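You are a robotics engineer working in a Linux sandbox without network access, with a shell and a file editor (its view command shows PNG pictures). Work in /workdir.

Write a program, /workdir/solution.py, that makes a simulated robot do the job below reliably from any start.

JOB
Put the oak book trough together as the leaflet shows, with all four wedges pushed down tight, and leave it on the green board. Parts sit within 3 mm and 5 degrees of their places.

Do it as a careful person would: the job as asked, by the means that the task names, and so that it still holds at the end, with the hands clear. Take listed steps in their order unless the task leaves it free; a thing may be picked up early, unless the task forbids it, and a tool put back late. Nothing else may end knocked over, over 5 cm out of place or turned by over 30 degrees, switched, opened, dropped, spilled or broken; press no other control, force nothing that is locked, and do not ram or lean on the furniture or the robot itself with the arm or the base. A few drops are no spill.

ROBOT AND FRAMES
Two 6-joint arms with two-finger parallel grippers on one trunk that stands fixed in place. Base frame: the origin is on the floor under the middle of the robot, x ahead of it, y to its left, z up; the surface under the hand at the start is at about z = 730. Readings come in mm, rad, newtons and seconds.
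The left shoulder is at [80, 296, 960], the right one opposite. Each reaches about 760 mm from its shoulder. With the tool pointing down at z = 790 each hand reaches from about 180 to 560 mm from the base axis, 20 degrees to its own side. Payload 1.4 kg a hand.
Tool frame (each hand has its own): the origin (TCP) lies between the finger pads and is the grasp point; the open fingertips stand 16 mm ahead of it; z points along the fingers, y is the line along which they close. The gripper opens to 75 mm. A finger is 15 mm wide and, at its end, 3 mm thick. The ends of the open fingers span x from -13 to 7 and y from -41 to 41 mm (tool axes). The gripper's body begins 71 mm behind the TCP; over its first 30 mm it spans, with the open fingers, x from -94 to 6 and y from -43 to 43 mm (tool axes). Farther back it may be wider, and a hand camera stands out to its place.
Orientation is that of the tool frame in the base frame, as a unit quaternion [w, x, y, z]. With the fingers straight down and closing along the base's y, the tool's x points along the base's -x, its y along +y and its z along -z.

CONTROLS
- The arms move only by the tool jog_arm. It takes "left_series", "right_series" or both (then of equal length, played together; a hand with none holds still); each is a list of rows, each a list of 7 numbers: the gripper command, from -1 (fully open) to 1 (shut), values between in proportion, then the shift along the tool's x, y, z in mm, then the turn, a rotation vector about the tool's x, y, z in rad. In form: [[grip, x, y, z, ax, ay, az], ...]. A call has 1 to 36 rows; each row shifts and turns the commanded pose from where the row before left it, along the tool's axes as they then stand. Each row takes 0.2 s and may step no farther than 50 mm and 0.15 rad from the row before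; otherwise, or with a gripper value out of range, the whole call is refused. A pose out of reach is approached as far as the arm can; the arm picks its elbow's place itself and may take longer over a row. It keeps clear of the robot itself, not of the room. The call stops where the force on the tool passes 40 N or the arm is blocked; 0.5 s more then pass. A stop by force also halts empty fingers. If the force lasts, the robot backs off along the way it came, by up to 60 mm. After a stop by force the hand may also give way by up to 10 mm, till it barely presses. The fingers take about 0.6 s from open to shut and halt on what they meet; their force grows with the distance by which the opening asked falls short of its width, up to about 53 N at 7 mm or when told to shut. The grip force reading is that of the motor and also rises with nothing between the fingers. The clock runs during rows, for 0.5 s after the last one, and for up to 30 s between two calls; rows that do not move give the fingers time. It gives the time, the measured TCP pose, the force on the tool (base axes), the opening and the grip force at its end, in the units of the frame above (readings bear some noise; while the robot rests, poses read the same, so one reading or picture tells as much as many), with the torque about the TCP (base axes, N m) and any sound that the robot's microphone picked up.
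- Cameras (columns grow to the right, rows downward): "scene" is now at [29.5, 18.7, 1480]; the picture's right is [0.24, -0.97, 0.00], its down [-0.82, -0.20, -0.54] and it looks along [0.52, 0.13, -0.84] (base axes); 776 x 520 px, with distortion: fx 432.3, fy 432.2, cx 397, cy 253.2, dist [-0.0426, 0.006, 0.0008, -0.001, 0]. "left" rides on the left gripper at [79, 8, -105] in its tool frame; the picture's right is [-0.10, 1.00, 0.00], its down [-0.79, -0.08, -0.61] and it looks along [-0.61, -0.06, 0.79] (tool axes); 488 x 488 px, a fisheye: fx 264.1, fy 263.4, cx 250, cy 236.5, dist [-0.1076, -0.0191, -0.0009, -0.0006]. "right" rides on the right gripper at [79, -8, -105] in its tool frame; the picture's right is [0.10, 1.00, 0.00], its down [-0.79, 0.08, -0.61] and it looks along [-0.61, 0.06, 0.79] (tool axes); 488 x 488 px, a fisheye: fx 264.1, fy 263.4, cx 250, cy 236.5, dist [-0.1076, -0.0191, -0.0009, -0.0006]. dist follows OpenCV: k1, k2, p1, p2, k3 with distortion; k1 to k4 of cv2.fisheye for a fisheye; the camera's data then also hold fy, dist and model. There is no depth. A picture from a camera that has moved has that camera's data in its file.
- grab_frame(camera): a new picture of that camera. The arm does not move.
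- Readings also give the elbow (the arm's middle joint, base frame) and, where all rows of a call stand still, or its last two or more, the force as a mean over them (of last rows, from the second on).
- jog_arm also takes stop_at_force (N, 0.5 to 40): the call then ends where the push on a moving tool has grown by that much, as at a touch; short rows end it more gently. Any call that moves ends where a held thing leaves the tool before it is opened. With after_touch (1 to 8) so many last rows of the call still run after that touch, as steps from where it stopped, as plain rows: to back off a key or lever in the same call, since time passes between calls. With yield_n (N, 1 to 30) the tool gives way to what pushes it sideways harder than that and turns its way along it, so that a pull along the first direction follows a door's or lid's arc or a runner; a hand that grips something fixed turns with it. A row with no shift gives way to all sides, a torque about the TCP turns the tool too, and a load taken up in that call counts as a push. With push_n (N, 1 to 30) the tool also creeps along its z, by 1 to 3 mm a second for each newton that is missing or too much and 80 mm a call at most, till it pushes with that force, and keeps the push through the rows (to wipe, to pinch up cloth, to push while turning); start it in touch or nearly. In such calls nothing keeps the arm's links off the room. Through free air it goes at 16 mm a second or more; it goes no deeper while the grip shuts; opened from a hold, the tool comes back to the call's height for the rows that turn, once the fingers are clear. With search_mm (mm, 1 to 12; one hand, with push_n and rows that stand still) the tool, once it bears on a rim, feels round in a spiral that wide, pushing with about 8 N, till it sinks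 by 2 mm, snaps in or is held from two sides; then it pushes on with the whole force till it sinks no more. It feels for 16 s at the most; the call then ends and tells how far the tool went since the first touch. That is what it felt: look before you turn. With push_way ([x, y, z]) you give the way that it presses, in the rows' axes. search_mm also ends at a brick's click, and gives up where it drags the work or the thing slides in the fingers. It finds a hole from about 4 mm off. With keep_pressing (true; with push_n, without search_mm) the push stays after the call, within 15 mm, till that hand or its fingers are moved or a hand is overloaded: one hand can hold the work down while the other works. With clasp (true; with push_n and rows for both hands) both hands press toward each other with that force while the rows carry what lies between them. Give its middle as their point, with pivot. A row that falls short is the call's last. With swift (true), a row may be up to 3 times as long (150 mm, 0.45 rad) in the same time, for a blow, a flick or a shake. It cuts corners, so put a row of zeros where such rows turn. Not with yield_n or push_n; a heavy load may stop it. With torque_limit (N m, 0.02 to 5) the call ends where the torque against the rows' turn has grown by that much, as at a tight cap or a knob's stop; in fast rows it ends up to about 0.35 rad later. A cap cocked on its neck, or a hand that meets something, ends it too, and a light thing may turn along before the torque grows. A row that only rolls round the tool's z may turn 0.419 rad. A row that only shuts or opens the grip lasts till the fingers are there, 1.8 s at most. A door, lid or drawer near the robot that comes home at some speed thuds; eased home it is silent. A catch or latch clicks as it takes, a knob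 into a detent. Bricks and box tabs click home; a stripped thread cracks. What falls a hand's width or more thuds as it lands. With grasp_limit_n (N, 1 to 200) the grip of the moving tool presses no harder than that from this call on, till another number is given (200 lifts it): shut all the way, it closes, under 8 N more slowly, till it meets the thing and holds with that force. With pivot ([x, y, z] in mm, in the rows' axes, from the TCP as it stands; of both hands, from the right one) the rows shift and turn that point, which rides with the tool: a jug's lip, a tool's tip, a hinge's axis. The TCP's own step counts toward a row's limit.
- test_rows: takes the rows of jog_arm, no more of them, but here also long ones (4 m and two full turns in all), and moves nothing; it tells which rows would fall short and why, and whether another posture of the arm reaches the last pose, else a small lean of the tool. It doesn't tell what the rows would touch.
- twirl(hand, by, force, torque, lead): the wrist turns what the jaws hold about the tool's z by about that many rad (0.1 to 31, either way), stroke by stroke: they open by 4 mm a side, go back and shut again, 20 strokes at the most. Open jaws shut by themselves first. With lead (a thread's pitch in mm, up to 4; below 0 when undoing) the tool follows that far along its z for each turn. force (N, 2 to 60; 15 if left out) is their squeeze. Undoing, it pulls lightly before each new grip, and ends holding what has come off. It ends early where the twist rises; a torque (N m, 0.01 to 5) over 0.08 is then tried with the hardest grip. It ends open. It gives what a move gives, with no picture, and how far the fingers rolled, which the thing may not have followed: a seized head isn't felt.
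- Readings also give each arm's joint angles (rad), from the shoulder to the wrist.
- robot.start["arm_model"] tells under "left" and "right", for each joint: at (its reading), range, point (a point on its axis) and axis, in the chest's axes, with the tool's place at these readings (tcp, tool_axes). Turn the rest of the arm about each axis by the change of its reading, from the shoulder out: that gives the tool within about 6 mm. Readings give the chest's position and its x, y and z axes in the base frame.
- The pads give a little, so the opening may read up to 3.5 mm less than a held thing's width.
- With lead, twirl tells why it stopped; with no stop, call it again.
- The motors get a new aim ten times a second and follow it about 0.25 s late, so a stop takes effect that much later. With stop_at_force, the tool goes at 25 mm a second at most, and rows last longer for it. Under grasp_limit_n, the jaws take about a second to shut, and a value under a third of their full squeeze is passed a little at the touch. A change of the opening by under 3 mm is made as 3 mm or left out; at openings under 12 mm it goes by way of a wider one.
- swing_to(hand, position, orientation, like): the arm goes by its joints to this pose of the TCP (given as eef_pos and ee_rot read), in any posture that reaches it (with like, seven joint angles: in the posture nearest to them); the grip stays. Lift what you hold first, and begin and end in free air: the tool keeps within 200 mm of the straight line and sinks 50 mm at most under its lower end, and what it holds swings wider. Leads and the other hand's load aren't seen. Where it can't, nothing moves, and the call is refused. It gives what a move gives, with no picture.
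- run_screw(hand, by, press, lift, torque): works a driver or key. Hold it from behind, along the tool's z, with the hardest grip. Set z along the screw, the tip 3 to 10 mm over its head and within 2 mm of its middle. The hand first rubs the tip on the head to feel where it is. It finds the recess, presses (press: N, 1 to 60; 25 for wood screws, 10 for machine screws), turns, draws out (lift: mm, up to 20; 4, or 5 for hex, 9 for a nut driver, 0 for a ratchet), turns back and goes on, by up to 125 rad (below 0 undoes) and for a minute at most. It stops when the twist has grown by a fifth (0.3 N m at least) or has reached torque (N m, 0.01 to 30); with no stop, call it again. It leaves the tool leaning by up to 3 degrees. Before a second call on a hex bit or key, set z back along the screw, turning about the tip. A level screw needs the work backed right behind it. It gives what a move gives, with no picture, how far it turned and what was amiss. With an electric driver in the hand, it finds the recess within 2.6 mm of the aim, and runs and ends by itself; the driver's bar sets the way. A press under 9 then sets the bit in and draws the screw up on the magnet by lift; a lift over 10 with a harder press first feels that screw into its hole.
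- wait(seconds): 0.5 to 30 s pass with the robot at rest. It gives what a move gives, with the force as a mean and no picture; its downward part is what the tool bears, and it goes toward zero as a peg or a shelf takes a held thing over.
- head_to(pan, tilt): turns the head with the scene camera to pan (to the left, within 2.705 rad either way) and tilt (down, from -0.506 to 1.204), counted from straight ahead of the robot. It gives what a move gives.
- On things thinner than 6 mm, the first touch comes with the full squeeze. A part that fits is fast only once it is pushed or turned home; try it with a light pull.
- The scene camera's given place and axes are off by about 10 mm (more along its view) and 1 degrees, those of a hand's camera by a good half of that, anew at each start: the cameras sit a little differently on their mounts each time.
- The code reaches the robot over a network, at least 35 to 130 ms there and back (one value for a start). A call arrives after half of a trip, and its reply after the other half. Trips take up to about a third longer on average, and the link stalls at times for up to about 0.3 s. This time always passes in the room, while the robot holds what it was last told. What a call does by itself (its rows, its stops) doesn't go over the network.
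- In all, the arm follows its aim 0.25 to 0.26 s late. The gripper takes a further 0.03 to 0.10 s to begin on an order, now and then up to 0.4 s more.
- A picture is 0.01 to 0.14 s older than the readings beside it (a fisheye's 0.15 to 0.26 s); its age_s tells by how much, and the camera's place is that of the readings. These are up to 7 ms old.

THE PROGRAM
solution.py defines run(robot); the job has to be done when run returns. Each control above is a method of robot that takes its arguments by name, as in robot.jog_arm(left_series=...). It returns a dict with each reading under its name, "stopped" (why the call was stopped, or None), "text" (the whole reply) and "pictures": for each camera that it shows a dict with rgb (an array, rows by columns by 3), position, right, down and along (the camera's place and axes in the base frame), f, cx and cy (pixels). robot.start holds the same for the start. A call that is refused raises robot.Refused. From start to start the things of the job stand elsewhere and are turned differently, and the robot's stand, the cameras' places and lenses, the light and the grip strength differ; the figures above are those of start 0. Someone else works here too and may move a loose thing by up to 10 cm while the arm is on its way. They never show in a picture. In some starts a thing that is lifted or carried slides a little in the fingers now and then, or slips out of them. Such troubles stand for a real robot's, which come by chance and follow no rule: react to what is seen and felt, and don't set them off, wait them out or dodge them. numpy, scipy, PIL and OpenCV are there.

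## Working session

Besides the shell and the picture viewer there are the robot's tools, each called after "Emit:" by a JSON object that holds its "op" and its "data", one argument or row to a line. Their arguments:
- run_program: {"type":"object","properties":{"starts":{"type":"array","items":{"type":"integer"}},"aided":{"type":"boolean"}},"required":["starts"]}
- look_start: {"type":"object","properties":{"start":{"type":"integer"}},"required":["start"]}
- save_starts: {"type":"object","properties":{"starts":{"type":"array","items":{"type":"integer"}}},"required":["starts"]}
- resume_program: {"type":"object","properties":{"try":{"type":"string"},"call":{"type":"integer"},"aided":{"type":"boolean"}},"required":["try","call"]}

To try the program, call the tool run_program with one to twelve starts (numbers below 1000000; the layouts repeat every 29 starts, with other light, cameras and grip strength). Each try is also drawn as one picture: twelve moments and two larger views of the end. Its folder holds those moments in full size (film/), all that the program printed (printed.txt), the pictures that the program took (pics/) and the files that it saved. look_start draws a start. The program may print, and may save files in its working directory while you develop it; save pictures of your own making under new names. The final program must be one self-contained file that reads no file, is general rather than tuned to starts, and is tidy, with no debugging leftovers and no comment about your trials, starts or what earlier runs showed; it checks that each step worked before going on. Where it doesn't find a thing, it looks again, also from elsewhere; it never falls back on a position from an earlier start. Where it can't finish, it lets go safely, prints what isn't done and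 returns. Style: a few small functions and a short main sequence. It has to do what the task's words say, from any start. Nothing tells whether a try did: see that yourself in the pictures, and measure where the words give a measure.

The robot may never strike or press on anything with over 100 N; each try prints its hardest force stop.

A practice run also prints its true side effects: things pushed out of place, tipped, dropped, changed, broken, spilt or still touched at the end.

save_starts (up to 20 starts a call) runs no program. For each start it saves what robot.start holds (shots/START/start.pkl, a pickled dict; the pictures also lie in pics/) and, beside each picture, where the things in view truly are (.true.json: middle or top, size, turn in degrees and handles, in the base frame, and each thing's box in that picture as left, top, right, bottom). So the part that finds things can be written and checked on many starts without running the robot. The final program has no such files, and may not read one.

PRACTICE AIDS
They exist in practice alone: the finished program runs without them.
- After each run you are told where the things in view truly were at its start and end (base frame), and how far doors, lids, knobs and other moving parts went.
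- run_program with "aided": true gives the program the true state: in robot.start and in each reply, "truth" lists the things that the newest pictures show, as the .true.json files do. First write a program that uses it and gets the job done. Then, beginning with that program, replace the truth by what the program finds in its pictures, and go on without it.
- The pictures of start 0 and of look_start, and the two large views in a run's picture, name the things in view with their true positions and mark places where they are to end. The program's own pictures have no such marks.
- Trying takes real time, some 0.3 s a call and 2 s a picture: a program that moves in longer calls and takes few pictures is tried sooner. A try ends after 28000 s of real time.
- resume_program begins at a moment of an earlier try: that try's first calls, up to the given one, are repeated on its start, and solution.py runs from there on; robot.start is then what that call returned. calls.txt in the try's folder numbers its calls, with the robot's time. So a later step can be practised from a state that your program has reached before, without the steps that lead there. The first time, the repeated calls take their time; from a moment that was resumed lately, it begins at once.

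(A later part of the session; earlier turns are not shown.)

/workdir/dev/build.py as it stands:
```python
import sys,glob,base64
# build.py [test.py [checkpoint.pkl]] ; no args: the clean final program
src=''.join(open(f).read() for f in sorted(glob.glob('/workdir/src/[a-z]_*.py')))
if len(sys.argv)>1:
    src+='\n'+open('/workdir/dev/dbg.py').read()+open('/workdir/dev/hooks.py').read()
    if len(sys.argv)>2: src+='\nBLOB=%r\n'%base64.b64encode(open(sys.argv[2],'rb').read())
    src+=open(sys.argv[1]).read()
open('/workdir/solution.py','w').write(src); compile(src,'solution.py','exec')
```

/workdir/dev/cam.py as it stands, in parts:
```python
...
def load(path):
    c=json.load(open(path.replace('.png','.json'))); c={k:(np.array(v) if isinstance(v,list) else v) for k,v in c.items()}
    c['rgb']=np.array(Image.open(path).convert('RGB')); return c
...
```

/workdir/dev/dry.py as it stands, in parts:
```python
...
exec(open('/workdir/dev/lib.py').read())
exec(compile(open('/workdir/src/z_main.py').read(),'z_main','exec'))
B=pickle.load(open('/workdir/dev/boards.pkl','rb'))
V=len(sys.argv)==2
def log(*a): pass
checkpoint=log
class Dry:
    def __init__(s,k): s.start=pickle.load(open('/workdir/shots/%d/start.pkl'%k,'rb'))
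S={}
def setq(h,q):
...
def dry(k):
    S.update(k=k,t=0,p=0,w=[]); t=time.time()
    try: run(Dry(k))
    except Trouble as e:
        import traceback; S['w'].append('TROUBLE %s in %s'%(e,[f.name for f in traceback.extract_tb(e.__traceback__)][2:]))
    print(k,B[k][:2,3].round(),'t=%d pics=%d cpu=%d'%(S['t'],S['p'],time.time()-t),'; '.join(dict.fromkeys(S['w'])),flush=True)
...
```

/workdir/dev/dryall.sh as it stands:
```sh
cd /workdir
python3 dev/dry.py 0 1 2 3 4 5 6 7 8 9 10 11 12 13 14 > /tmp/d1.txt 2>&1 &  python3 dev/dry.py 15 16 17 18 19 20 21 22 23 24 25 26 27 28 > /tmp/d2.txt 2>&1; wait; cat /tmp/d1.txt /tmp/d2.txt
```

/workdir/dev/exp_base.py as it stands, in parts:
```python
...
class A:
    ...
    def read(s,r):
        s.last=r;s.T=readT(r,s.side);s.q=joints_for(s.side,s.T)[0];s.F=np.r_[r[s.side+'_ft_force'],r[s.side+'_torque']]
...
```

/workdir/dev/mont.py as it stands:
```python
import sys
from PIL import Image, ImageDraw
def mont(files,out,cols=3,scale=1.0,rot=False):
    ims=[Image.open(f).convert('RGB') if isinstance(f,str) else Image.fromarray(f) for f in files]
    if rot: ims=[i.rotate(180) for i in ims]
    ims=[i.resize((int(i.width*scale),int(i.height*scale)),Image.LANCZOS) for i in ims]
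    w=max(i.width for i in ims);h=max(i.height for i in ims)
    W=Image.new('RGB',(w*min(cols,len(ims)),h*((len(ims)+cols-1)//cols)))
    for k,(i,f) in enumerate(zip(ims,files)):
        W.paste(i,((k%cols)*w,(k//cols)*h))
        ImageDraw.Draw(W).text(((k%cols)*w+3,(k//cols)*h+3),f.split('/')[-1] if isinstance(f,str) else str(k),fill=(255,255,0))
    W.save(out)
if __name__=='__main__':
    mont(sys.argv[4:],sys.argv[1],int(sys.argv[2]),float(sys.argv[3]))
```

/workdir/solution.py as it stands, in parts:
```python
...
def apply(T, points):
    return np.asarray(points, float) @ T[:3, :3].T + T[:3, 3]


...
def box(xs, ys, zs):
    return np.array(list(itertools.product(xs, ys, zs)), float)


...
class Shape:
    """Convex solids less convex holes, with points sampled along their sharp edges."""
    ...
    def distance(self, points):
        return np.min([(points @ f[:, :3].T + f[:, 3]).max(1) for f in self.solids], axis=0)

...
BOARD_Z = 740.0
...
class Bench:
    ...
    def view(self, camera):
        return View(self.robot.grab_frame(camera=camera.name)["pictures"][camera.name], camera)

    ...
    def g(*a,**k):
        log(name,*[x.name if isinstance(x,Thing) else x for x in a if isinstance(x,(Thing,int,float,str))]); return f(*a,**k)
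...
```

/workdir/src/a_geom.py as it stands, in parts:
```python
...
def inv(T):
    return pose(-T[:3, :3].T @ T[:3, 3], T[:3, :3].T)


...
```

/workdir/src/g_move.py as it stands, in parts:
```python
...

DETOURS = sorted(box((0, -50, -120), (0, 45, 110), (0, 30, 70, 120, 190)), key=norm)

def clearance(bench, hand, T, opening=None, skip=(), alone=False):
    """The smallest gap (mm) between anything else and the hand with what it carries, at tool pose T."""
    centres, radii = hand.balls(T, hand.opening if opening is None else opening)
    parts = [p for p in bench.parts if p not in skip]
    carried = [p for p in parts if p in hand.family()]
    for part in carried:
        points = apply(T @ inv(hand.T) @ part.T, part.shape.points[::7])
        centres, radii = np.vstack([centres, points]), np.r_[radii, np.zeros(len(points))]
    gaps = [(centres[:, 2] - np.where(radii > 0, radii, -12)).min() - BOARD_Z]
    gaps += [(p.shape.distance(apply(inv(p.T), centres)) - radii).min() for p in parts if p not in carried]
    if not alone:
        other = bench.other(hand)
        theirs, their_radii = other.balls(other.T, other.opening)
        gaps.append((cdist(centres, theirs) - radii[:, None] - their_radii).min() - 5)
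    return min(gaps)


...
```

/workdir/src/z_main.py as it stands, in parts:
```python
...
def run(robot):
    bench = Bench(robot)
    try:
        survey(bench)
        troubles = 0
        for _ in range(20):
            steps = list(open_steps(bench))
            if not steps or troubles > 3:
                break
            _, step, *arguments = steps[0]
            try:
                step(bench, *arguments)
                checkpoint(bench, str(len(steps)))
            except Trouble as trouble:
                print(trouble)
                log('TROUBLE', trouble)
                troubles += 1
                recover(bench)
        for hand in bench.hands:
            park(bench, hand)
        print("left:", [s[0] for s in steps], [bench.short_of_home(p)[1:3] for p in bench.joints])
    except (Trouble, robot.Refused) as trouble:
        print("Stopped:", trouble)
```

Emit:
{"op": "run_program", "data": {
  "starts": [0,1,2,3,4,6,8,14,18,20,23,25],
  "aided": true
}}

```text
start 0: the program crashed; ended at 12 s after 5 calls; force stops 0; side effects: none; picture: runs/026_start0/film.png
truly, at the start (base frame, mm): green board top [432.0, 170.0, 740.0], turned -88.0 degrees; trough shelf middle [467.0, 171.0, 749.0], turned -88.0 degrees; trough rail middle [327.0, 166.0, 762.0], turned -88.0 degrees; trough end middle [453.0, 416.0, 808.0], turned -88.0 degrees; dark wedge middle [384.0, -167.0, 777.0], turned -88.0 degrees; dark wedge middle [424.0, -166.0, 777.0], turned -88.0 degrees; trough end middle [470.0, -74.0, 808.0], turned -88.0 degrees; dark wedge middle [464.0, -164.0, 777.0], turned -88.0 degrees; dark wedge middle [504.0, -163.0, 777.0], turned -88.0 degrees; turned knob middle [575.0, -512.0, 923.0], turned -90.0 degrees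; book trough parts board middle [432.0, 170.0, 735.0], turned -88.0 degrees; split spindle middle [564.0, -435.0, 812.0], turned -90.0 degrees; spindle middle [575.0, -560.0, 826.0], turned -90.0 degrees; top rail middle [575.0, -630.0, 896.0], turned -90.0 degrees; spindle middle [575.0, -607.0, 826.0], turned -90.0 degrees; split spindle middle [616.0, -435.0, 812.0], turned 10.0 degrees
truly, at the end (base frame, mm): green board top [432.0, 170.0, 740.0], turned -88.0 degrees; trough shelf middle [467.0, 171.0, 749.0], turned -88.0 degrees; trough rail middle [327.0, 166.0, 762.0], turned -88.0 degrees; trough end middle [453.0, 416.0, 808.0], turned -88.0 degrees; dark wedge middle [384.0, -167.0, 777.0], turned -88.0 degrees; dark wedge middle [424.0, -166.0, 777.0], turned -88.0 degrees; trough end middle [470.0, -74.0, 808.0], turned -88.0 degrees; dark wedge middle [464.0, -164.0, 777.0], turned -88.0 degrees; dark wedge middle [504.0, -163.0, 777.0], turned -88.0 degrees; turned knob middle [575.0, -512.0, 923.0], turned -90.0 degrees; split spindle middle [564.0, -435.0, 812.0], turned -90.0 degrees; spindle middle [575.0, -560.0, 826.0], turned -90.0 degrees; top rail middle [575.0, -630.0, 896.0], turned -90.0 degrees; spindle middle [575.0, -607.0, 826.0], turned -90.0 degrees; split spindle middle [616.0, -435.0, 812.0], turned 10.0 degrees; wedge block middle [444.0, -165.0, 755.0], turned -88.0 degrees
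Traceback (most recent call last):
  File "solution.py", line 1365, in run
    survey(bench)
    ~~~~~~^^^^^^^
  File "solution.py", line 906, in survey
    view = bench.view(bench.head)
  File "solution.py", line 1438, in _v
    old.append(c); print(_count[0],r['time_s'],k,c,t.get('size'),t.get('yaw'),file=_TL,flush=True)
                                   ~^^^^^^^^^^
KeyError: 'time_s'

start 1: the program crashed; ended at 13 s after 5 calls; force stops 0; side effects: none; picture: runs/026_start1/film.png
truly, at the start (base frame, mm): green board top [445.0, -56.0, 740.0], turned -90.0 degrees; trough shelf middle [480.0, -56.0, 749.0], turned -90.0 degrees; trough rail middle [340.0, -57.0, 762.0], turned -90.0 degrees; trough end middle [473.0, 189.0, 808.0], turned -90.0 degrees; dark wedge middle [388.0, -392.0, 777.0], turned -90.0 degrees; dark wedge middle [428.0, -391.0, 777.0], turned -90.0 degrees; trough end middle [477.0, -301.0, 808.0], turned -90.0 degrees; dark wedge middle [468.0, -391.0, 777.0], turned -90.0 degrees; dark wedge middle [508.0, -391.0, 777.0], turned -90.0 degrees; book trough parts board middle [445.0, -56.0, 735.0], turned -90.0 degrees; wedge block middle [448.0, -391.0, 755.0], turned -90.0 degrees; split spindle middle [564.0, -635.0, 812.0], turned -90.0 degrees; turned knob middle [575.0, -712.0, 923.0], turned -90.0 degrees
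truly, at the end (base frame, mm): green board top [445.0, -56.0, 740.0], turned -90.0 degrees; trough shelf middle [480.0, -56.0, 749.0], turned -90.0 degrees; trough rail middle [340.0, -57.0, 762.0], turned -90.0 degrees; trough end middle [473.0, 189.0, 808.0], turned -90.0 degrees; dark wedge middle [388.0, -392.0, 777.0], turned -90.0 degrees; dark wedge middle [428.0, -391.0, 777.0], turned -90.0 degrees; trough end middle [477.0, -301.0, 808.0], turned -90.0 degrees; dark wedge middle [468.0, -391.0, 777.0], turned -90.0 degrees; dark wedge middle [508.0, -391.0, 777.0], turned -90.0 degrees; wedge block middle [448.0, -391.0, 755.0], turned -90.0 degrees; split spindle middle [564.0, -635.0, 812.0], turned -90.0 degrees; turned knob middle [575.0, -712.0, 923.0], turned -90.0 degrees; split spindle middle [616.0, -635.0, 812.0], turned 10.0 degrees; spindle block middle [590.0, -635.0, 741.0], turned -90.0 degrees
Traceback (most recent call last):
  File "solution.py", line 1365, in run
    survey(bench)
    ~~~~~~^^^^^^^
  File "solution.py", line 906, in survey
    view = bench.view(bench.head)
  File "solution.py", line 1438, in _v
    old.append(c); print(_count[0],r['time_s'],k,c,t.get('size'),t.get('yaw'),file=_TL,flush=True)
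                                   ~^^^^^^^^^^
KeyError: 'time_s'

start 2: the program crashed; ended at 12 s after 5 calls; force stops 0; side effects: none; picture: runs/026_start2/film.png
truly, at the start (base frame, mm): green board top [438.0, 33.0, 740.0], turned -89.0 degrees; trough shelf middle [473.0, 34.0, 749.0], turned -89.0 degrees; trough rail middle [333.0, 31.0, 762.0], turned -89.0 degrees; trough end middle [462.0, 279.0, 808.0], turned -89.0 degrees; dark wedge middle [387.0, -303.0, 777.0], turned -89.0 degrees; dark wedge middle [427.0, -302.0, 777.0], turned -89.0 degrees; trough end middle [474.0, -211.0, 808.0], turned -89.0 degrees; dark wedge middle [467.0, -301.0, 777.0], turned -89.0 degrees; dark wedge middle [507.0, -300.0, 777.0], turned -89.0 degrees; book trough parts board middle [438.0, 33.0, 735.0], turned -89.0 degrees; turned knob middle [575.0, -612.0, 923.0], turned -90.0 degrees; split spindle middle [564.0, -535.0, 812.0], turned -90.0 degrees; spindle middle [575.0, -660.0, 826.0], turned -90.0 degrees; top rail middle [575.0, -730.0, 896.0], turned -90.0 degrees; spindle middle [575.0, -707.0, 826.0], turned -90.0 degrees; split spindle middle [616.0, -535.0, 812.0], turned 10.0 degrees
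truly, at the end (base frame, mm): green board top [438.0, 33.0, 740.0], turned -89.0 degrees; trough shelf middle [473.0, 34.0, 749.0], turned -89.0 degrees; trough rail middle [333.0, 31.0, 762.0], turned -89.0 degrees; trough end middle [462.0, 279.0, 808.0], turned -89.0 degrees; dark wedge middle [387.0, -303.0, 777.0], turned -89.0 degrees; dark wedge middle [427.0, -302.0, 777.0], turned -89.0 degrees; trough end middle [474.0, -211.0, 808.0], turned -89.0 degrees; dark wedge middle [467.0, -301.0, 777.0], turned -89.0 degrees; dark wedge middle [507.0, -300.0, 777.0], turned -89.0 degrees; wedge block middle [447.0, -302.0, 755.0], turned -89.0 degrees; turned knob middle [575.0, -612.0, 923.0], turned -90.0 degrees; split spindle middle [564.0, -535.0, 812.0], turned -90.0 degrees; split spindle middle [616.0, -535.0, 812.0], turned 10.0 degrees; spindle middle [575.0, -660.0, 826.0], turned -90.0 degrees; spindle block middle [590.0, -535.0, 741.0], turned -90.0 degrees; top rail middle [575.0, -730.0, 896.0], turned -90.0 degrees
Traceback (most recent call last):
  File "solution.py", line 1365, in run
    survey(bench)
    ~~~~~~^^^^^^^
  File "solution.py", line 906, in survey
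    view = bench.view(bench.head)
  File "solution.py", line 1438, in _v
    old.append(c); print(_count[0],r['time_s'],k,c,t.get('size'),t.get('yaw'),file=_TL,flush=True)
                                   ~^^^^^^^^^^
KeyError: 'time_s'

start 3: the program crashed; ended at 15 s after 5 calls; force stops 0; side effects: none; picture: runs/026_start3/film.png
truly, at the start (base frame, mm): green board top [432.0, 81.0, 740.0], turned -90.0 degrees; trough shelf middle [467.0, 81.0, 749.0], turned -90.0 degrees; trough rail middle [327.0, 81.0, 762.0], turned -90.0 degrees; trough end middle [462.0, 326.0, 808.0], turned -90.0 degrees; dark wedge middle [373.0, -254.0, 777.0], turned -90.0 degrees; dark wedge middle [413.0, -254.0, 777.0], turned -90.0 degrees; trough end middle [462.0, -164.0, 808.0], turned -90.0 degrees; dark wedge middle [453.0, -254.0, 777.0], turned -90.0 degrees; dark wedge middle [493.0, -254.0, 777.0], turned -90.0 degrees; book trough parts board middle [432.0, 81.0, 735.0], turned -90.0 degrees; wedge block middle [433.0, -254.0, 755.0], turned -90.0 degrees; book trough leaflet middle [723.0, 120.0, 863.0], turned -89.0 degrees
truly, at the end (base frame, mm): green board top [432.0, 81.0, 740.0], turned -90.0 degrees; trough shelf middle [467.0, 81.0, 749.0], turned -90.0 degrees; trough rail middle [327.0, 81.0, 762.0], turned -90.0 degrees; trough end middle [462.0, 326.0, 808.0], turned -90.0 degrees; dark wedge middle [373.0, -254.0, 777.0], turned -90.0 degrees; dark wedge middle [413.0, -254.0, 777.0], turned -90.0 degrees; trough end middle [462.0, -164.0, 808.0], turned -90.0 degrees; dark wedge middle [453.0, -254.0, 777.0], turned -90.0 degrees; dark wedge middle [493.0, -254.0, 777.0], turned -90.0 degrees; turned knob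 middle [575.0, -562.0, 923.0], turned -90.0 degrees; split spindle middle [564.0, -485.0, 812.0], turned -90.0 degrees; wedge block middle [433.0, -254.0, 755.0], turned -90.0 degrees; spindle middle [575.0, -609.0, 826.0], turned -90.0 degrees; split spindle middle [616.0, -485.0, 812.0], turned 10.0 degrees; top rail middle [575.0, -680.0, 896.0], turned -90.0 degrees; spindle middle [575.0, -656.0, 826.0], turned -90.0 degrees
Traceback (most recent call last):
  File "solution.py", line 1365, in run
    survey(bench)
    ~~~~~~^^^^^^^
  File "solution.py", line 906, in survey
    view = bench.view(bench.head)
  File "solution.py", line 1438, in _v
    old.append(c); print(_count[0],r['time_s'],k,c,t.get('size'),t.get('yaw'),file=_TL,flush=True)
                                   ~^^^^^^^^^^
KeyError: 'time_s'

start 4: the program crashed; ended at 10 s after 5 calls; force stops 0; side effects: none; picture: runs/026_start4/film.png
truly, at the start (base frame, mm): green board top [444.0, -24.0, 740.0], turned -90.0 degrees; trough shelf middle [479.0, -24.0, 749.0], turned -90.0 degrees; trough rail middle [339.0, -24.0, 762.0], turned -90.0 degrees; trough end middle [475.0, 221.0, 808.0], turned -90.0 degrees; dark wedge middle [384.0, -359.0, 777.0], turned -90.0 degrees; dark wedge middle [424.0, -359.0, 777.0], turned -90.0 degrees; trough end middle [474.0, -269.0, 808.0], turned -90.0 degrees; dark wedge middle [464.0, -359.0, 777.0], turned -90.0 degrees; dark wedge middle [504.0, -359.0, 777.0], turned -90.0 degrees; wedge block middle [444.0, -359.0, 755.0], turned -90.0 degrees; split spindle middle [564.0, -635.0, 812.0], turned -90.0 degrees; turned knob middle [575.0, -712.0, 923.0], turned -90.0 degrees; split spindle middle [616.0, -635.0, 812.0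], turned 10.0 degrees; spindle middle [575.0, -760.0, 826.0], turned -90.0 degrees; spindle block middle [590.0, -635.0, 741.0], turned -90.0 degrees; top rail middle [575.0, -830.0, 896.0], turned -90.0 degrees
truly, at the end (base frame, mm): green board top [444.0, -24.0, 740.0], turned -90.0 degrees; trough shelf middle [479.0, -24.0, 749.0], turned -90.0 degrees; trough rail middle [339.0, -24.0, 762.0], turned -90.0 degrees; trough end middle [475.0, 221.0, 808.0], turned -90.0 degrees; dark wedge middle [384.0, -359.0, 777.0], turned -90.0 degrees; dark wedge middle [424.0, -359.0, 777.0], turned -90.0 degrees; trough end middle [474.0, -269.0, 808.0], turned -90.0 degrees; dark wedge middle [464.0, -359.0, 777.0], turned -90.0 degrees; dark wedge middle [504.0, -359.0, 777.0], turned -90.0 degrees; wedge block middle [444.0, -359.0, 755.0], turned -90.0 degrees; split spindle middle [564.0, -635.0, 812.0], turned -90.0 degrees; turned knob middle [575.0, -712.0, 923.0], turned -90.0 degrees; split spindle middle [616.0, -635.0, 812.0], turned 10.0 degrees; spindle block middle [590.0, -635.0, 741.0], turned -90.0 degrees
Traceback (most recent call last):
  File "solution.py", line 1365, in run
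    survey(bench)
    ~~~~~~^^^^^^^
  File "solution.py", line 906, in survey
    view = bench.view(bench.head)
  File "solution.py", line 1438, in _v
    old.append(c); print(_count[0],r['time_s'],k,c,t.get('size'),t.get('yaw'),file=_TL,flush=True)
                                   ~^^^^^^^^^^
KeyError: 'time_s'

start 6: the program crashed; ended at 15 s after 5 calls; force stops 0; side effects: none; picture: runs/026_start6/film.png
truly, at the start (base frame, mm): green board top [397.0, 122.0, 740.0], turned -90.0 degrees; trough shelf middle [432.0, 122.0, 749.0], turned -90.0 degrees; trough rail middle [292.0, 122.0, 762.0], turned -90.0 degrees; trough end middle [427.0, 367.0, 808.0], turned -90.0 degrees; dark wedge middle [338.0, -213.0, 777.0], turned -90.0 degrees; dark wedge middle [378.0, -213.0, 777.0], turned -90.0 degrees; trough end middle [428.0, -123.0, 808.0], turned -90.0 degrees; dark wedge middle [418.0, -213.0, 777.0], turned -90.0 degrees; dark wedge middle [458.0, -213.0, 777.0], turned -90.0 degrees; book trough parts board middle [397.0, 122.0, 735.0], turned -90.0 degrees; wedge block middle [398.0, -213.0, 755.0], turned -90.0 degrees; book trough leaflet middle [713.0, 113.0, 863.0], turned -95.0 degrees
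truly, at the end (base frame, mm): green board top [397.0, 122.0, 740.0], turned -90.0 degrees; trough shelf middle [432.0, 122.0, 749.0], turned -90.0 degrees; trough rail middle [292.0, 122.0, 762.0], turned -90.0 degrees; trough end middle [427.0, 367.0, 808.0], turned -90.0 degrees; dark wedge middle [338.0, -213.0, 777.0], turned -90.0 degrees; dark wedge middle [378.0, -213.0, 777.0], turned -90.0 degrees; trough end middle [428.0, -123.0, 808.0], turned -90.0 degrees; dark wedge middle [418.0, -213.0, 777.0], turned -90.0 degrees; dark wedge middle [458.0, -213.0, 777.0], turned -90.0 degrees; turned knob middle [525.0, -512.0, 923.0], turned -90.0 degrees; split spindle middle [514.0, -435.0, 812.0], turned -90.0 degrees; spindle middle [525.0, -559.0, 826.0], turned -90.0 degrees; top rail middle [525.0, -630.0, 896.0], turned -90.0 degrees; split spindle middle [566.0, -435.0, 812.0], turned 10.0 degrees; spindle middle [525.0, -606.0, 826.0], turned -90.0 degrees; wedge block middle [398.0, -213.0, 755.0], turned -90.0 degrees
Traceback (most recent call last):
  File "solution.py", line 1365, in run
    survey(bench)
    ~~~~~~^^^^^^^
  File "solution.py", line 906, in survey
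    view = bench.view(bench.head)
  File "solution.py", line 1438, in _v
    old.append(c); print(_count[0],r['time_s'],k,c,t.get('size'),t.get('yaw'),file=_TL,flush=True)
                                   ~^^^^^^^^^^
KeyError: 'time_s'

start 8: the program crashed; ended at 12 s after 5 calls; force stops 0; side effects: none; picture: runs/026_start8/film.png
truly, at the start (base frame, mm): green board top [532.0, 78.0, 740.0], turned -90.0 degrees; trough shelf middle [567.0, 78.0, 749.0], turned -90.0 degrees; trough rail middle [427.0, 79.0, 762.0], turned -90.0 degrees; trough end middle [563.0, 323.0, 808.0], turned -90.0 degrees; dark wedge middle [470.0, -257.0, 777.0], turned -90.0 degrees; dark wedge middle [510.0, -257.0, 777.0], turned -90.0 degrees; trough end middle [561.0, -167.0, 808.0], turned -90.0 degrees; dark wedge middle [550.0, -257.0, 777.0], turned -90.0 degrees; dark wedge middle [590.0, -257.0, 777.0], turned -90.0 degrees; book trough parts board middle [532.0, 78.0, 735.0], turned -90.0 degrees; turned knob middle [675.0, -562.0, 923.0], turned -90.0 degrees; split spindle middle [664.0, -485.0, 812.0], turned -90.0 degrees; spindle middle [675.0, -610.0, 826.0], turned -90.0 degrees; top rail middle [675.0, -680.0, 896.0], turned -90.0 degrees; wedge block middle [530.0, -257.0, 755.0], turned -90.0 degrees; spindle middle [675.0, -657.0, 826.0], turned -90.0 degrees
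truly, at the end (base frame, mm): green board top [532.0, 78.0, 740.0], turned -90.0 degrees; trough shelf middle [567.0, 78.0, 749.0], turned -90.0 degrees; trough rail middle [427.0, 79.0, 762.0], turned -90.0 degrees; trough end middle [563.0, 323.0, 808.0], turned -90.0 degrees; dark wedge middle [470.0, -257.0, 777.0], turned -90.0 degrees; dark wedge middle [510.0, -257.0, 777.0], turned -90.0 degrees; trough end middle [561.0, -167.0, 808.0], turned -90.0 degrees; dark wedge middle [550.0, -257.0, 777.0], turned -90.0 degrees; dark wedge middle [590.0, -257.0, 777.0], turned -90.0 degrees; wedge block middle [530.0, -257.0, 755.0], turned -90.0 degrees; turned knob middle [675.0, -562.0, 923.0], turned -90.0 degrees; split spindle middle [664.0, -485.0, 812.0], turned -90.0 degrees
Traceback (most recent call last):
  File "solution.py", line 1365, in run
    survey(bench)
    ~~~~~~^^^^^^^
  File "solution.py", line 906, in survey
    view = bench.view(bench.head)
  File "solution.py", line 1438, in _v
    old.append(c); print(_count[0],r['time_s'],k,c,t.get('size'),t.get('yaw'),file=_TL,flush=True)
                                   ~^^^^^^^^^^
KeyError: 'time_s'

start 14: the program crashed; ended at 11 s after 5 calls; force stops 0; side effects: none; picture: runs/026_start14/film.png
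truly, at the start (base frame, mm): green board top [436.0, 107.0, 740.0], turned -89.0 degrees; trough shelf middle [471.0, 107.0, 749.0], turned -89.0 degrees; trough rail middle [331.0, 104.0, 762.0], turned -89.0 degrees; trough end middle [460.0, 352.0, 808.0], turned -89.0 degrees; dark wedge middle [385.0, -230.0, 777.0], turned -89.0 degrees; dark wedge middle [424.0, -229.0, 777.0], turned -89.0 degrees; trough end middle [472.0, -138.0, 808.0], turned -89.0 degrees; dark wedge middle [464.0, -228.0, 777.0], turned -89.0 degrees; dark wedge middle [504.0, -227.0, 777.0], turned -89.0 degrees; turned knob middle [575.0, -612.0, 923.0], turned -90.0 degrees; book trough parts board middle [436.0, 107.0, 735.0], turned -89.0 degrees; split spindle middle [564.0, -535.0, 812.0], turned -90.0 degrees; spindle middle [575.0, -659.0, 826.0], turned -90.0 degrees; split spindle middle [616.0, -535.0, 812.0], turned 10.0 degrees; top rail middle [575.0, -730.0, 896.0], turned -90.0 degrees; spindle block middle [590.0, -535.0, 741.0], turned -90.0 degrees
truly, at the end (base frame, mm): green board top [436.0, 107.0, 740.0], turned -89.0 degrees; trough shelf middle [471.0, 107.0, 749.0], turned -89.0 degrees; trough rail middle [331.0, 104.0, 762.0], turned -89.0 degrees; trough end middle [460.0, 352.0, 808.0], turned -89.0 degrees; dark wedge middle [385.0, -230.0, 777.0], turned -89.0 degrees; dark wedge middle [424.0, -229.0, 777.0], turned -89.0 degrees; trough end middle [472.0, -138.0, 808.0], turned -89.0 degrees; dark wedge middle [464.0, -228.0, 777.0], turned -89.0 degrees; dark wedge middle [504.0, -227.0, 777.0], turned -89.0 degrees; turned knob middle [575.0, -612.0, 923.0], turned -90.0 degrees; split spindle middle [564.0, -535.0, 812.0], turned -90.0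 degrees; wedge block middle [444.0, -228.0, 755.0], turned -89.0 degrees; split spindle middle [616.0, -535.0, 812.0], turned 10.0 degrees; spindle middle [575.0, -659.0, 826.0], turned -90.0 degrees; spindle block middle [590.0, -535.0, 741.0], turned -90.0 degrees; top rail middle [575.0, -730.0, 896.0], turned -90.0 degrees
Traceback (most recent call last):
  File "solution.py", line 1365, in run
    survey(bench)
    ~~~~~~^^^^^^^
  File "solution.py", line 906, in survey
    view = bench.view(bench.head)
  File "solution.py", line 1438, in _v
    old.append(c); print(_count[0],r['time_s'],k,c,t.get('size'),t.get('yaw'),file=_TL,flush=True)
                                   ~^^^^^^^^^^
KeyError: 'time_s'

start 18: the program crashed; ended at 12 s after 5 calls; force stops 0; side effects: none; picture: runs/026_start18/film.png
truly, at the start (base frame, mm): green board top [475.0, 84.0, 740.0], turned -89.0 degrees; trough shelf middle [510.0, 85.0, 749.0], turned -89.0 degrees; trough rail middle [370.0, 82.0, 762.0], turned -89.0 degrees; trough end middle [500.0, 330.0, 808.0], turned -89.0 degrees; dark wedge middle [421.0, -252.0, 777.0], turned -89.0 degrees; dark wedge middle [461.0, -251.0, 777.0], turned -89.0 degrees; trough end middle [509.0, -160.0, 808.0], turned -89.0 degrees; dark wedge middle [501.0, -250.0, 777.0], turned -89.0 degrees; dark wedge middle [541.0, -249.0, 777.0], turned -89.0 degrees; book trough parts board middle [475.0, 84.0, 735.0], turned -89.0 degrees; wedge block middle [481.0, -251.0, 755.0], turned -89.0 degrees; turned knob middle [625.0, -612.0, 923.0], turned -90.0 degrees; split spindle middle [614.0, -535.0, 812.0], turned -90.0 degrees; spindle middle [625.0, -660.0, 826.0], turned -90.0 degrees; split spindle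 middle [666.0, -535.0, 812.0], turned 10.0 degrees
truly, at the end (base frame, mm): green board top [475.0, 84.0, 740.0], turned -89.0 degrees; trough shelf middle [510.0, 85.0, 749.0], turned -89.0 degrees; trough rail middle [370.0, 82.0, 762.0], turned -89.0 degrees; trough end middle [500.0, 330.0, 808.0], turned -89.0 degrees; dark wedge middle [421.0, -252.0, 777.0], turned -89.0 degrees; dark wedge middle [461.0, -251.0, 777.0], turned -89.0 degrees; trough end middle [509.0, -160.0, 808.0], turned -89.0 degrees; dark wedge middle [501.0, -250.0, 777.0], turned -89.0 degrees; dark wedge middle [541.0, -249.0, 777.0], turned -89.0 degrees; wedge block middle [481.0, -251.0, 755.0], turned -89.0 degrees; turned knob middle [625.0, -612.0, 923.0], turned -90.0 degrees; split spindle middle [614.0, -535.0, 812.0], turned -90.0 degrees; split spindle middle [666.0, -535.0, 812.0], turned 10.0 degrees; spindle middle [625.0, -660.0, 826.0], turned -90.0 degrees; spindle block middle [640.0, -535.0, 741.0], turned -90.0 degrees
Traceback (most recent call last):
  File "solution.py", line 1365, in run
    survey(bench)
    ~~~~~~^^^^^^^
  File "solution.py", line 906, in survey
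    view = bench.view(bench.head)
  File "solution.py", line 1438, in _v
    old.append(c); print(_count[0],r['time_s'],k,c,t.get('size'),t.get('yaw'),file=_TL,flush=True)
                                   ~^^^^^^^^^^
KeyError: 'time_s'

start 20: the program crashed; ended at 12 s after 5 calls; force stops 0; side effects: none; picture: runs/026_start20/film.png
truly, at the start (base frame, mm): green board top [393.0, 1.0, 740.0], turned -90.0 degrees; trough shelf middle [428.0, 1.0, 749.0], turned -90.0 degrees; trough rail middle [288.0, 0.0, 762.0], turned -90.0 degrees; trough end middle [421.0, 246.0, 808.0], turned -90.0 degrees; dark wedge middle [336.0, -335.0, 777.0], turned -90.0 degrees; dark wedge middle [376.0, -334.0, 777.0], turned -90.0 degrees; trough end middle [425.0, -244.0, 808.0], turned -90.0 degrees; dark wedge middle [416.0, -334.0, 777.0], turned -90.0 degrees; dark wedge middle [456.0, -334.0, 777.0], turned -90.0 degrees; book trough parts board middle [393.0, 1.0, 735.0], turned -90.0 degrees; turned knob middle [525.0, -612.0, 923.0], turned -90.0 degrees; wedge block middle [396.0, -334.0, 755.0], turned -90.0 degrees; split spindle middle [514.0, -535.0, 812.0], turned -90.0 degrees; spindle middle [525.0, -659.0, 826.0], turned -90.0 degrees; top rail middle [525.0, -730.0, 896.0], turned -90.0 degrees; book trough leaflet middle [704.0, 68.0, 863.0], turned -99.0 degrees
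truly, at the end (base frame, mm): green board top [393.0, 1.0, 740.0], turned -90.0 degrees; trough shelf middle [428.0, 1.0, 749.0], turned -90.0 degrees; trough rail middle [288.0, 0.0, 762.0], turned -90.0 degrees; trough end middle [421.0, 246.0, 808.0], turned -90.0 degrees; dark wedge middle [336.0, -335.0, 777.0], turned -90.0 degrees; dark wedge middle [376.0, -334.0, 777.0], turned -90.0 degrees; trough end middle [425.0, -244.0, 808.0], turned -90.0 degrees; dark wedge middle [416.0, -334.0, 777.0], turned -90.0 degrees; dark wedge middle [456.0, -334.0, 777.0], turned -90.0 degrees; wedge block middle [396.0, -334.0, 755.0], turned -90.0 degrees; turned knob middle [525.0, -612.0, 923.0], turned -90.0 degrees; split spindle middle [514.0, -535.0, 812.0], turned -90.0 degrees; split spindle middle [566.0, -535.0, 812.0], turned 10.0 degrees; spindle middle [525.0, -659.0, 826.0], turned -90.0 degrees; spindle block middle [540.0, -535.0, 741.0], turned -90.0 degrees; top rail middle [525.0, -730.0, 896.0], turned -90.0 degrees
Traceback (most recent call last):
  File "solution.py", line 1365, in run
    survey(bench)
    ~~~~~~^^^^^^^
  File "solution.py", line 906, in survey
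    view = bench.view(bench.head)
  File "solution.py", line 1438, in _v
    old.append(c); print(_count[0],r['time_s'],k,c,t.get('size'),t.get('yaw'),file=_TL,flush=True)
                                   ~^^^^^^^^^^
KeyError: 'time_s'

start 23: the program crashed; ended at 11 s after 5 calls; force stops 0; side effects: none; picture: runs/026_start23/film.png
truly, at the start (base frame, mm): green board top [526.0, 162.0, 740.0], turned -90.0 degrees; trough shelf middle [561.0, 162.0, 749.0], turned -90.0 degrees; trough rail middle [421.0, 162.0, 762.0], turned -90.0 degrees; trough end middle [555.0, 407.0, 808.0], turned -90.0 degrees; dark wedge middle [468.0, -173.0, 777.0], turned -90.0 degrees; dark wedge middle [508.0, -173.0, 777.0], turned -90.0 degrees; trough end middle [558.0, -83.0, 808.0], turned -90.0 degrees; dark wedge middle [548.0, -173.0, 777.0], turned -90.0 degrees; dark wedge middle [588.0, -172.0, 777.0], turned -90.0 degrees; turned knob middle [675.0, -512.0, 923.0], turned -90.0 degrees; book trough parts board middle [526.0, 162.0, 735.0], turned -90.0 degrees; split spindle middle [664.0, -435.0, 812.0], turned -90.0 degrees; spindle middle [675.0, -560.0, 826.0], turned -90.0 degrees; top rail middle [675.0, -630.0, 896.0], turned -90.0 degrees; spindle middle [675.0, -607.0, 826.0], turned -90.0 degrees; spindle middle [675.0, -654.0, 826.0], turned -90.0 degrees
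truly, at the end (base frame, mm): green board top [526.0, 162.0, 740.0], turned -90.0 degrees; trough shelf middle [561.0, 162.0, 749.0], turned -90.0 degrees; trough rail middle [421.0, 162.0, 762.0], turned -90.0 degrees; trough end middle [555.0, 407.0, 808.0], turned -90.0 degrees; dark wedge middle [468.0, -173.0, 777.0], turned -90.0 degrees; dark wedge middle [508.0, -173.0, 777.0], turned -90.0 degrees; trough end middle [558.0, -83.0, 808.0], turned -90.0 degrees; dark wedge middle [548.0, -173.0, 777.0], turned -90.0 degrees; dark wedge middle [588.0, -172.0, 777.0], turned -90.0 degrees; turned knob middle [675.0, -512.0, 923.0], turned -90.0 degrees; split spindle middle [664.0, -435.0, 812.0], turned -90.0 degrees; wedge block middle [528.0, -173.0, 755.0], turned -90.0 degrees; spindle middle [675.0, -560.0, 826.0], turned -90.0 degrees; book trough parts board middle [526.0, 162.0, 735.0], turned -90.0 degrees; top rail middle [675.0, -630.0, 896.0], turned -90.0 degrees
Traceback (most recent call last):
  File "solution.py", line 1365, in run
    survey(bench)
    ~~~~~~^^^^^^^
  File "solution.py", line 906, in survey
    view = bench.view(bench.head)
  File "solution.py", line 1438, in _v
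    old.append(c); print(_count[0],r['time_s'],k,c,t.get('size'),t.get('yaw'),file=_TL,flush=True)
                                   ~^^^^^^^^^^
KeyError: 'time_s'

start 25: the program crashed; ended at 13 s after 5 calls; force stops 0; side effects: none; picture: runs/026_start25/film.png
truly, at the start (base frame, mm): green board top [481.0, -55.0, 740.0], turned -90.0 degrees; trough shelf middle [516.0, -55.0, 749.0], turned -90.0 degrees; trough rail middle [376.0, -56.0, 762.0], turned -90.0 degrees; trough end middle [511.0, 190.0, 808.0], turned -90.0 degrees; dark wedge middle [422.0, -391.0, 777.0], turned -90.0 degrees; dark wedge middle [462.0, -390.0, 777.0], turned -90.0 degrees; trough end middle [512.0, -300.0, 808.0], turned -90.0 degrees; dark wedge middle [502.0, -390.0, 777.0], turned -90.0 degrees; dark wedge middle [542.0, -390.0, 777.0], turned -90.0 degrees; book trough parts board middle [481.0, -55.0, 735.0], turned -90.0 degrees; wedge block middle [482.0, -390.0, 755.0], turned -90.0 degrees
truly, at the end (base frame, mm): green board top [481.0, -55.0, 740.0], turned -90.0 degrees; trough shelf middle [516.0, -55.0, 749.0], turned -90.0 degrees; trough rail middle [376.0, -56.0, 762.0], turned -90.0 degrees; trough end middle [511.0, 190.0, 808.0], turned -90.0 degrees; dark wedge middle [422.0, -391.0, 777.0], turned -90.0 degrees; dark wedge middle [462.0, -390.0, 777.0], turned -90.0 degrees; trough end middle [512.0, -300.0, 808.0], turned -90.0 degrees; dark wedge middle [502.0, -390.0, 777.0], turned -90.0 degrees; dark wedge middle [542.0, -390.0, 777.0], turned -90.0 degrees; wedge block middle [482.0, -390.0, 755.0], turned -90.0 degrees; split spindle middle [614.0, -585.0, 812.0], turned -90.0 degrees; turned knob middle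 [625.0, -662.0, 923.0], turned -90.0 degrees; split spindle middle [666.0, -585.0, 812.0], turned 10.0 degrees
Traceback (most recent call last):
  File "solution.py", line 1365, in run
    survey(bench)
    ~~~~~~^^^^^^^
  File "solution.py", line 906, in survey
    view = bench.view(bench.head)
  File "solution.py", line 1438, in _v
    old.append(c); print(_count[0],r['time_s'],k,c,t.get('size'),t.get('yaw'),file=_TL,flush=True)
                                   ~^^^^^^^^^^
KeyError: 'time_s'
```

```bash
cd /workdir; sed -i "s/print(_count\[0\],r\['time_s'\],k,c/print(_count[0],_now(self),k,c/" dev/hooks.py; python3 - <<'E'
import json,glob,pickle,numpy as np
B=pickle.load(open('/workdir/dev/boards.pkl','rb'))
R={}
for k in range(29):
    Ti=np.linalg.inv(B[k])
    for f in glob.glob('/workdir/shots/%d/pics/*.true.json'%k):
        for t in json.load(open(f))['things']:
            if any(w in t['name'] for w in ('trough shelf','trough rail','trough end','wedge','board')): continue
            c=t.get('centre',t.get('top'))
            if c is None: continue
            R.setdefault(t['name'],[]).append((*(Ti@[*c,1])[:3],*t.get('size',[0,0,0])[:3]))
for n,v in R.items():
    v=[x for x in v if len(x)==6]
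    if v: v=np.array(v); print(n,len(v),v.min(0).round(),v.max(0).round())
E
python3 dev/mont.py /tmp/a.png 2 1 runs/026_start6/pics/*scene.png runs/026_start23/pics/*scene.png 2>&1 | tail -1; ls runs/026_start6/pics/
```

```text
turned knob 63 [ 119. -721.  183.   29.   29.   34.] [ 149. -608.  183.   29.   29.   34.]
split spindle 108 [ 111. -645.   72.   13.   13.  148.] [ 185. -531.   72.   13.   13.  148.]
spindle 78 [ 116. -816.   86.   13.   13.  148.] [ 149. -656.   86.   13.   13.  148.]
top rail 39 [ 115. -839.  156.  270.   26.   20.] [ 149. -731.  156.  270.   26.   20.]
book trough leaflet 12 [291.  -9. 123. 420. 193. 265.] [316.  72. 123. 420. 193. 265.]
spindle block 21 [ 139. -645.    1.   50.  100.   22.] [ 159. -531.    1.   50.  100.   22.]
000_left.json
000_left.png
000_right.json
000_right.png
000_scene.json
000_scene.png
007_scene.json
007_scene.png
```

View /tmp/a.png

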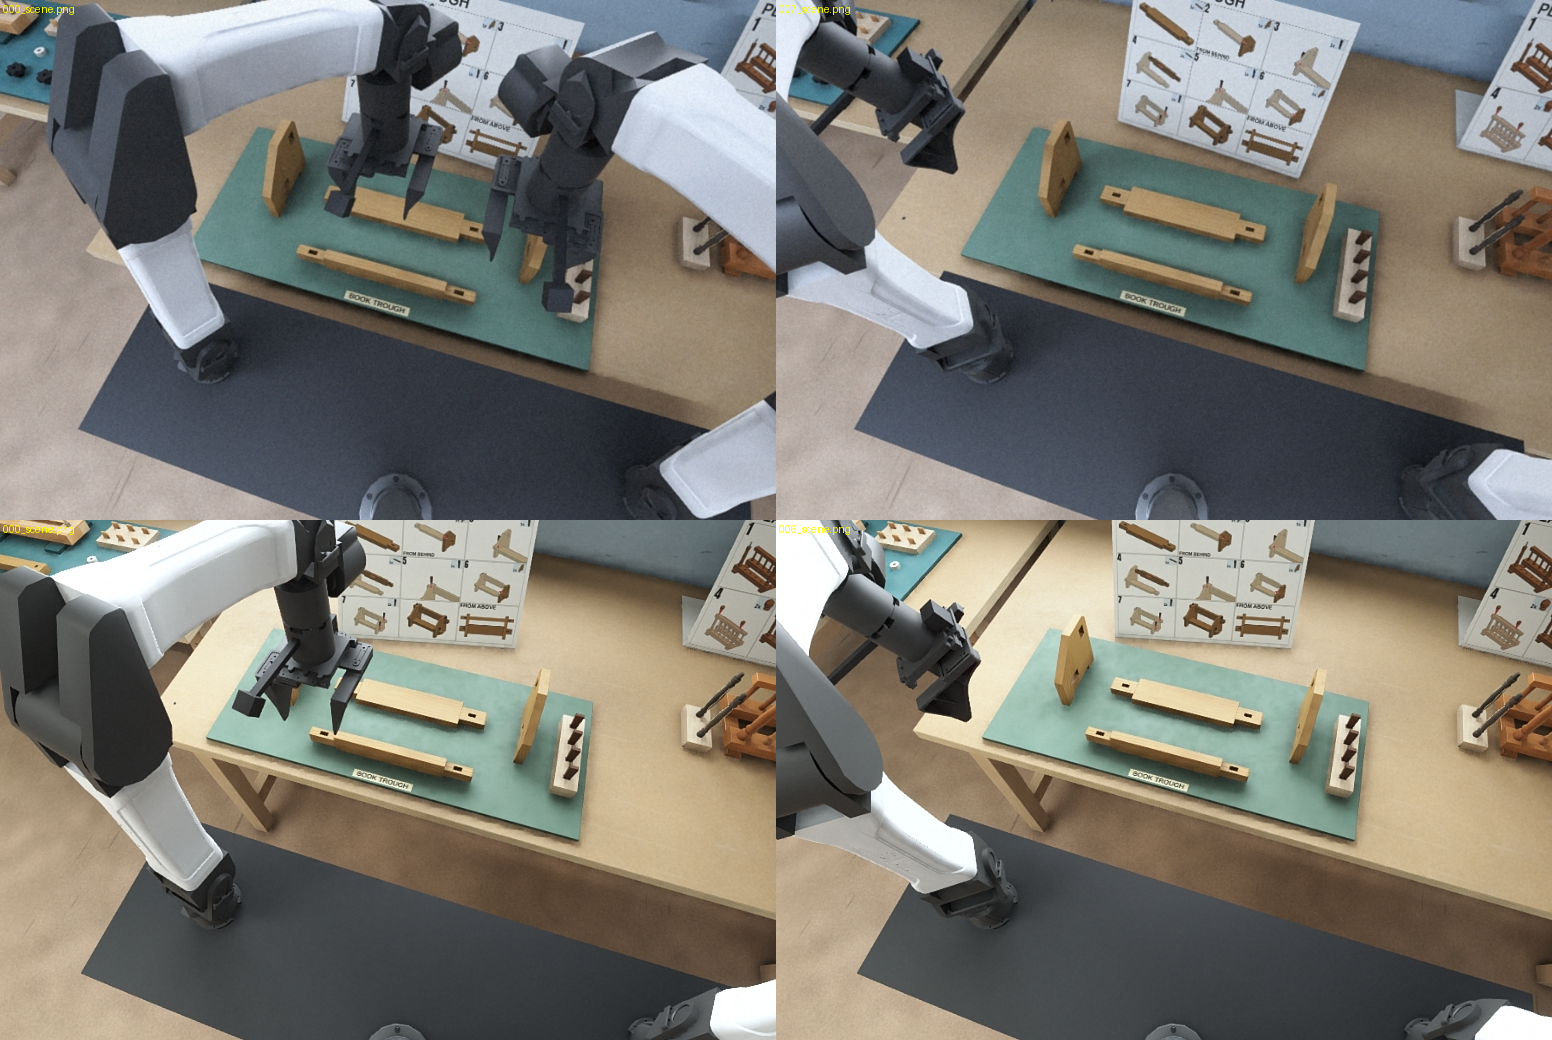

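```bash
cd /workdir; python3 - <<'E'
s=open('src/g_move.py').read()
s=s.replace("""DETOURS = sorted(""","""# Room that is left to the leaflet behind the board and to other things beside it, in the board's axes.
SURROUNDS = Shape([box((190, 600), (-900, 900), (0, 280)), box((100, 600), (-900, -515), (0, 220))], pitch=50)
DETOURS = sorted(""")
s=s.replace("""-12)).min() - BOARD_Z]
""","""-12)).min() - BOARD_Z, (SURROUNDS.distance(apply(inv(bench.board.T), centres)) - radii).min()]
""")
open('src/g_move.py','w').write(s)
s=open('src/z_main.py').read()
s=s.replace("""    except (Trouble, robot.Refused) as trouble:
        print("Stopped:", trouble)""","""    except (Trouble, robot.Refused) as trouble:
        print("Stopped:", trouble)
        log('STOPPED', trouble)""")
open('src/z_main.py','w').write(s)
s=open('dev/dry.py').read()
s=s.replace("""class Dry:
""","""class Dry:
    Refused=KeyError
""").replace("def log(*a): pass","def log(*a):\n    if a[0] in('TROUBLE','STOPPED'): S['w'].append(str(a))").replace("checkpoint=log","def checkpoint(*a): pass\n_print=print\ndef print(*a,**k):\n    if a[0]!='left:': _print(*a,**k)")
open('dev/dry.py','w').write(s)
E
python3 dev/dry.py 6 8 1 & python3 dev/dry.py 23 20 0; wait; python3 dev/build.py /tmp/empty.py; cat > /tmp/h.py <<'E'
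import os,pickle,runpy
os.chdir('/tmp'); g=runpy.run_path('/workdir/solution.py')
import json,glob
class R:
    start=pickle.load(open('/workdir/shots/4/start.pkl','rb'))
    def grab_frame(s,camera): return {'pictures':s.start['pictures'],'truth':json.load(open(glob.glob('/workdir/shots/4/pics/*scene.true.json')[0]))['things']}
    def wait(s,seconds): pass
b=g['Bench'](R()); b.view(b.head); g['checkpoint'](b,'x'); g['choose']([1],lambda x:[1]); print(open('/tmp/truth.txt').read()[:200])
E
python3 /tmp/h.py
```

```text
23 [526. 162.] t=760 pics=168 cpu=22 choose best_grasp -1.28
6 [397. 122.] t=733 pics=157 cpu=24 
20 [393.   1.] t=748 pics=162 cpu=24 
8 [532.  78.] t=799 pics=171 cpu=23 choose best_grasp -0.57
1 [445. -56.] t=746 pics=162 cpu=17 
0 [432. 170.] t=733 pics=161 cpu=20 choose best_grasp 0.42Traceback (most recent call last):
  File "/tmp/h.py", line 8, in <module>
    b=g['Bench'](R()); b.view(b.head); g['checkpoint'](b,'x'); g['choose']([1],lambda x:[1]); print(open('/tmp/truth.txt').read()[:200])
                                                               ~~~~~~~~~~~^^^^^^^^^^^^^^^^^^
  File "/workdir/solution.py", line 1483, in choose
    if sys._getframe(2).f_code.co_name=='ratings' or (sys._getframe(1).f_code.co_name=='travel' and x[1]>0.9): return x
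       ~~~~~~~~~~~~~^^^
ValueError: call stack is not deep enough
```

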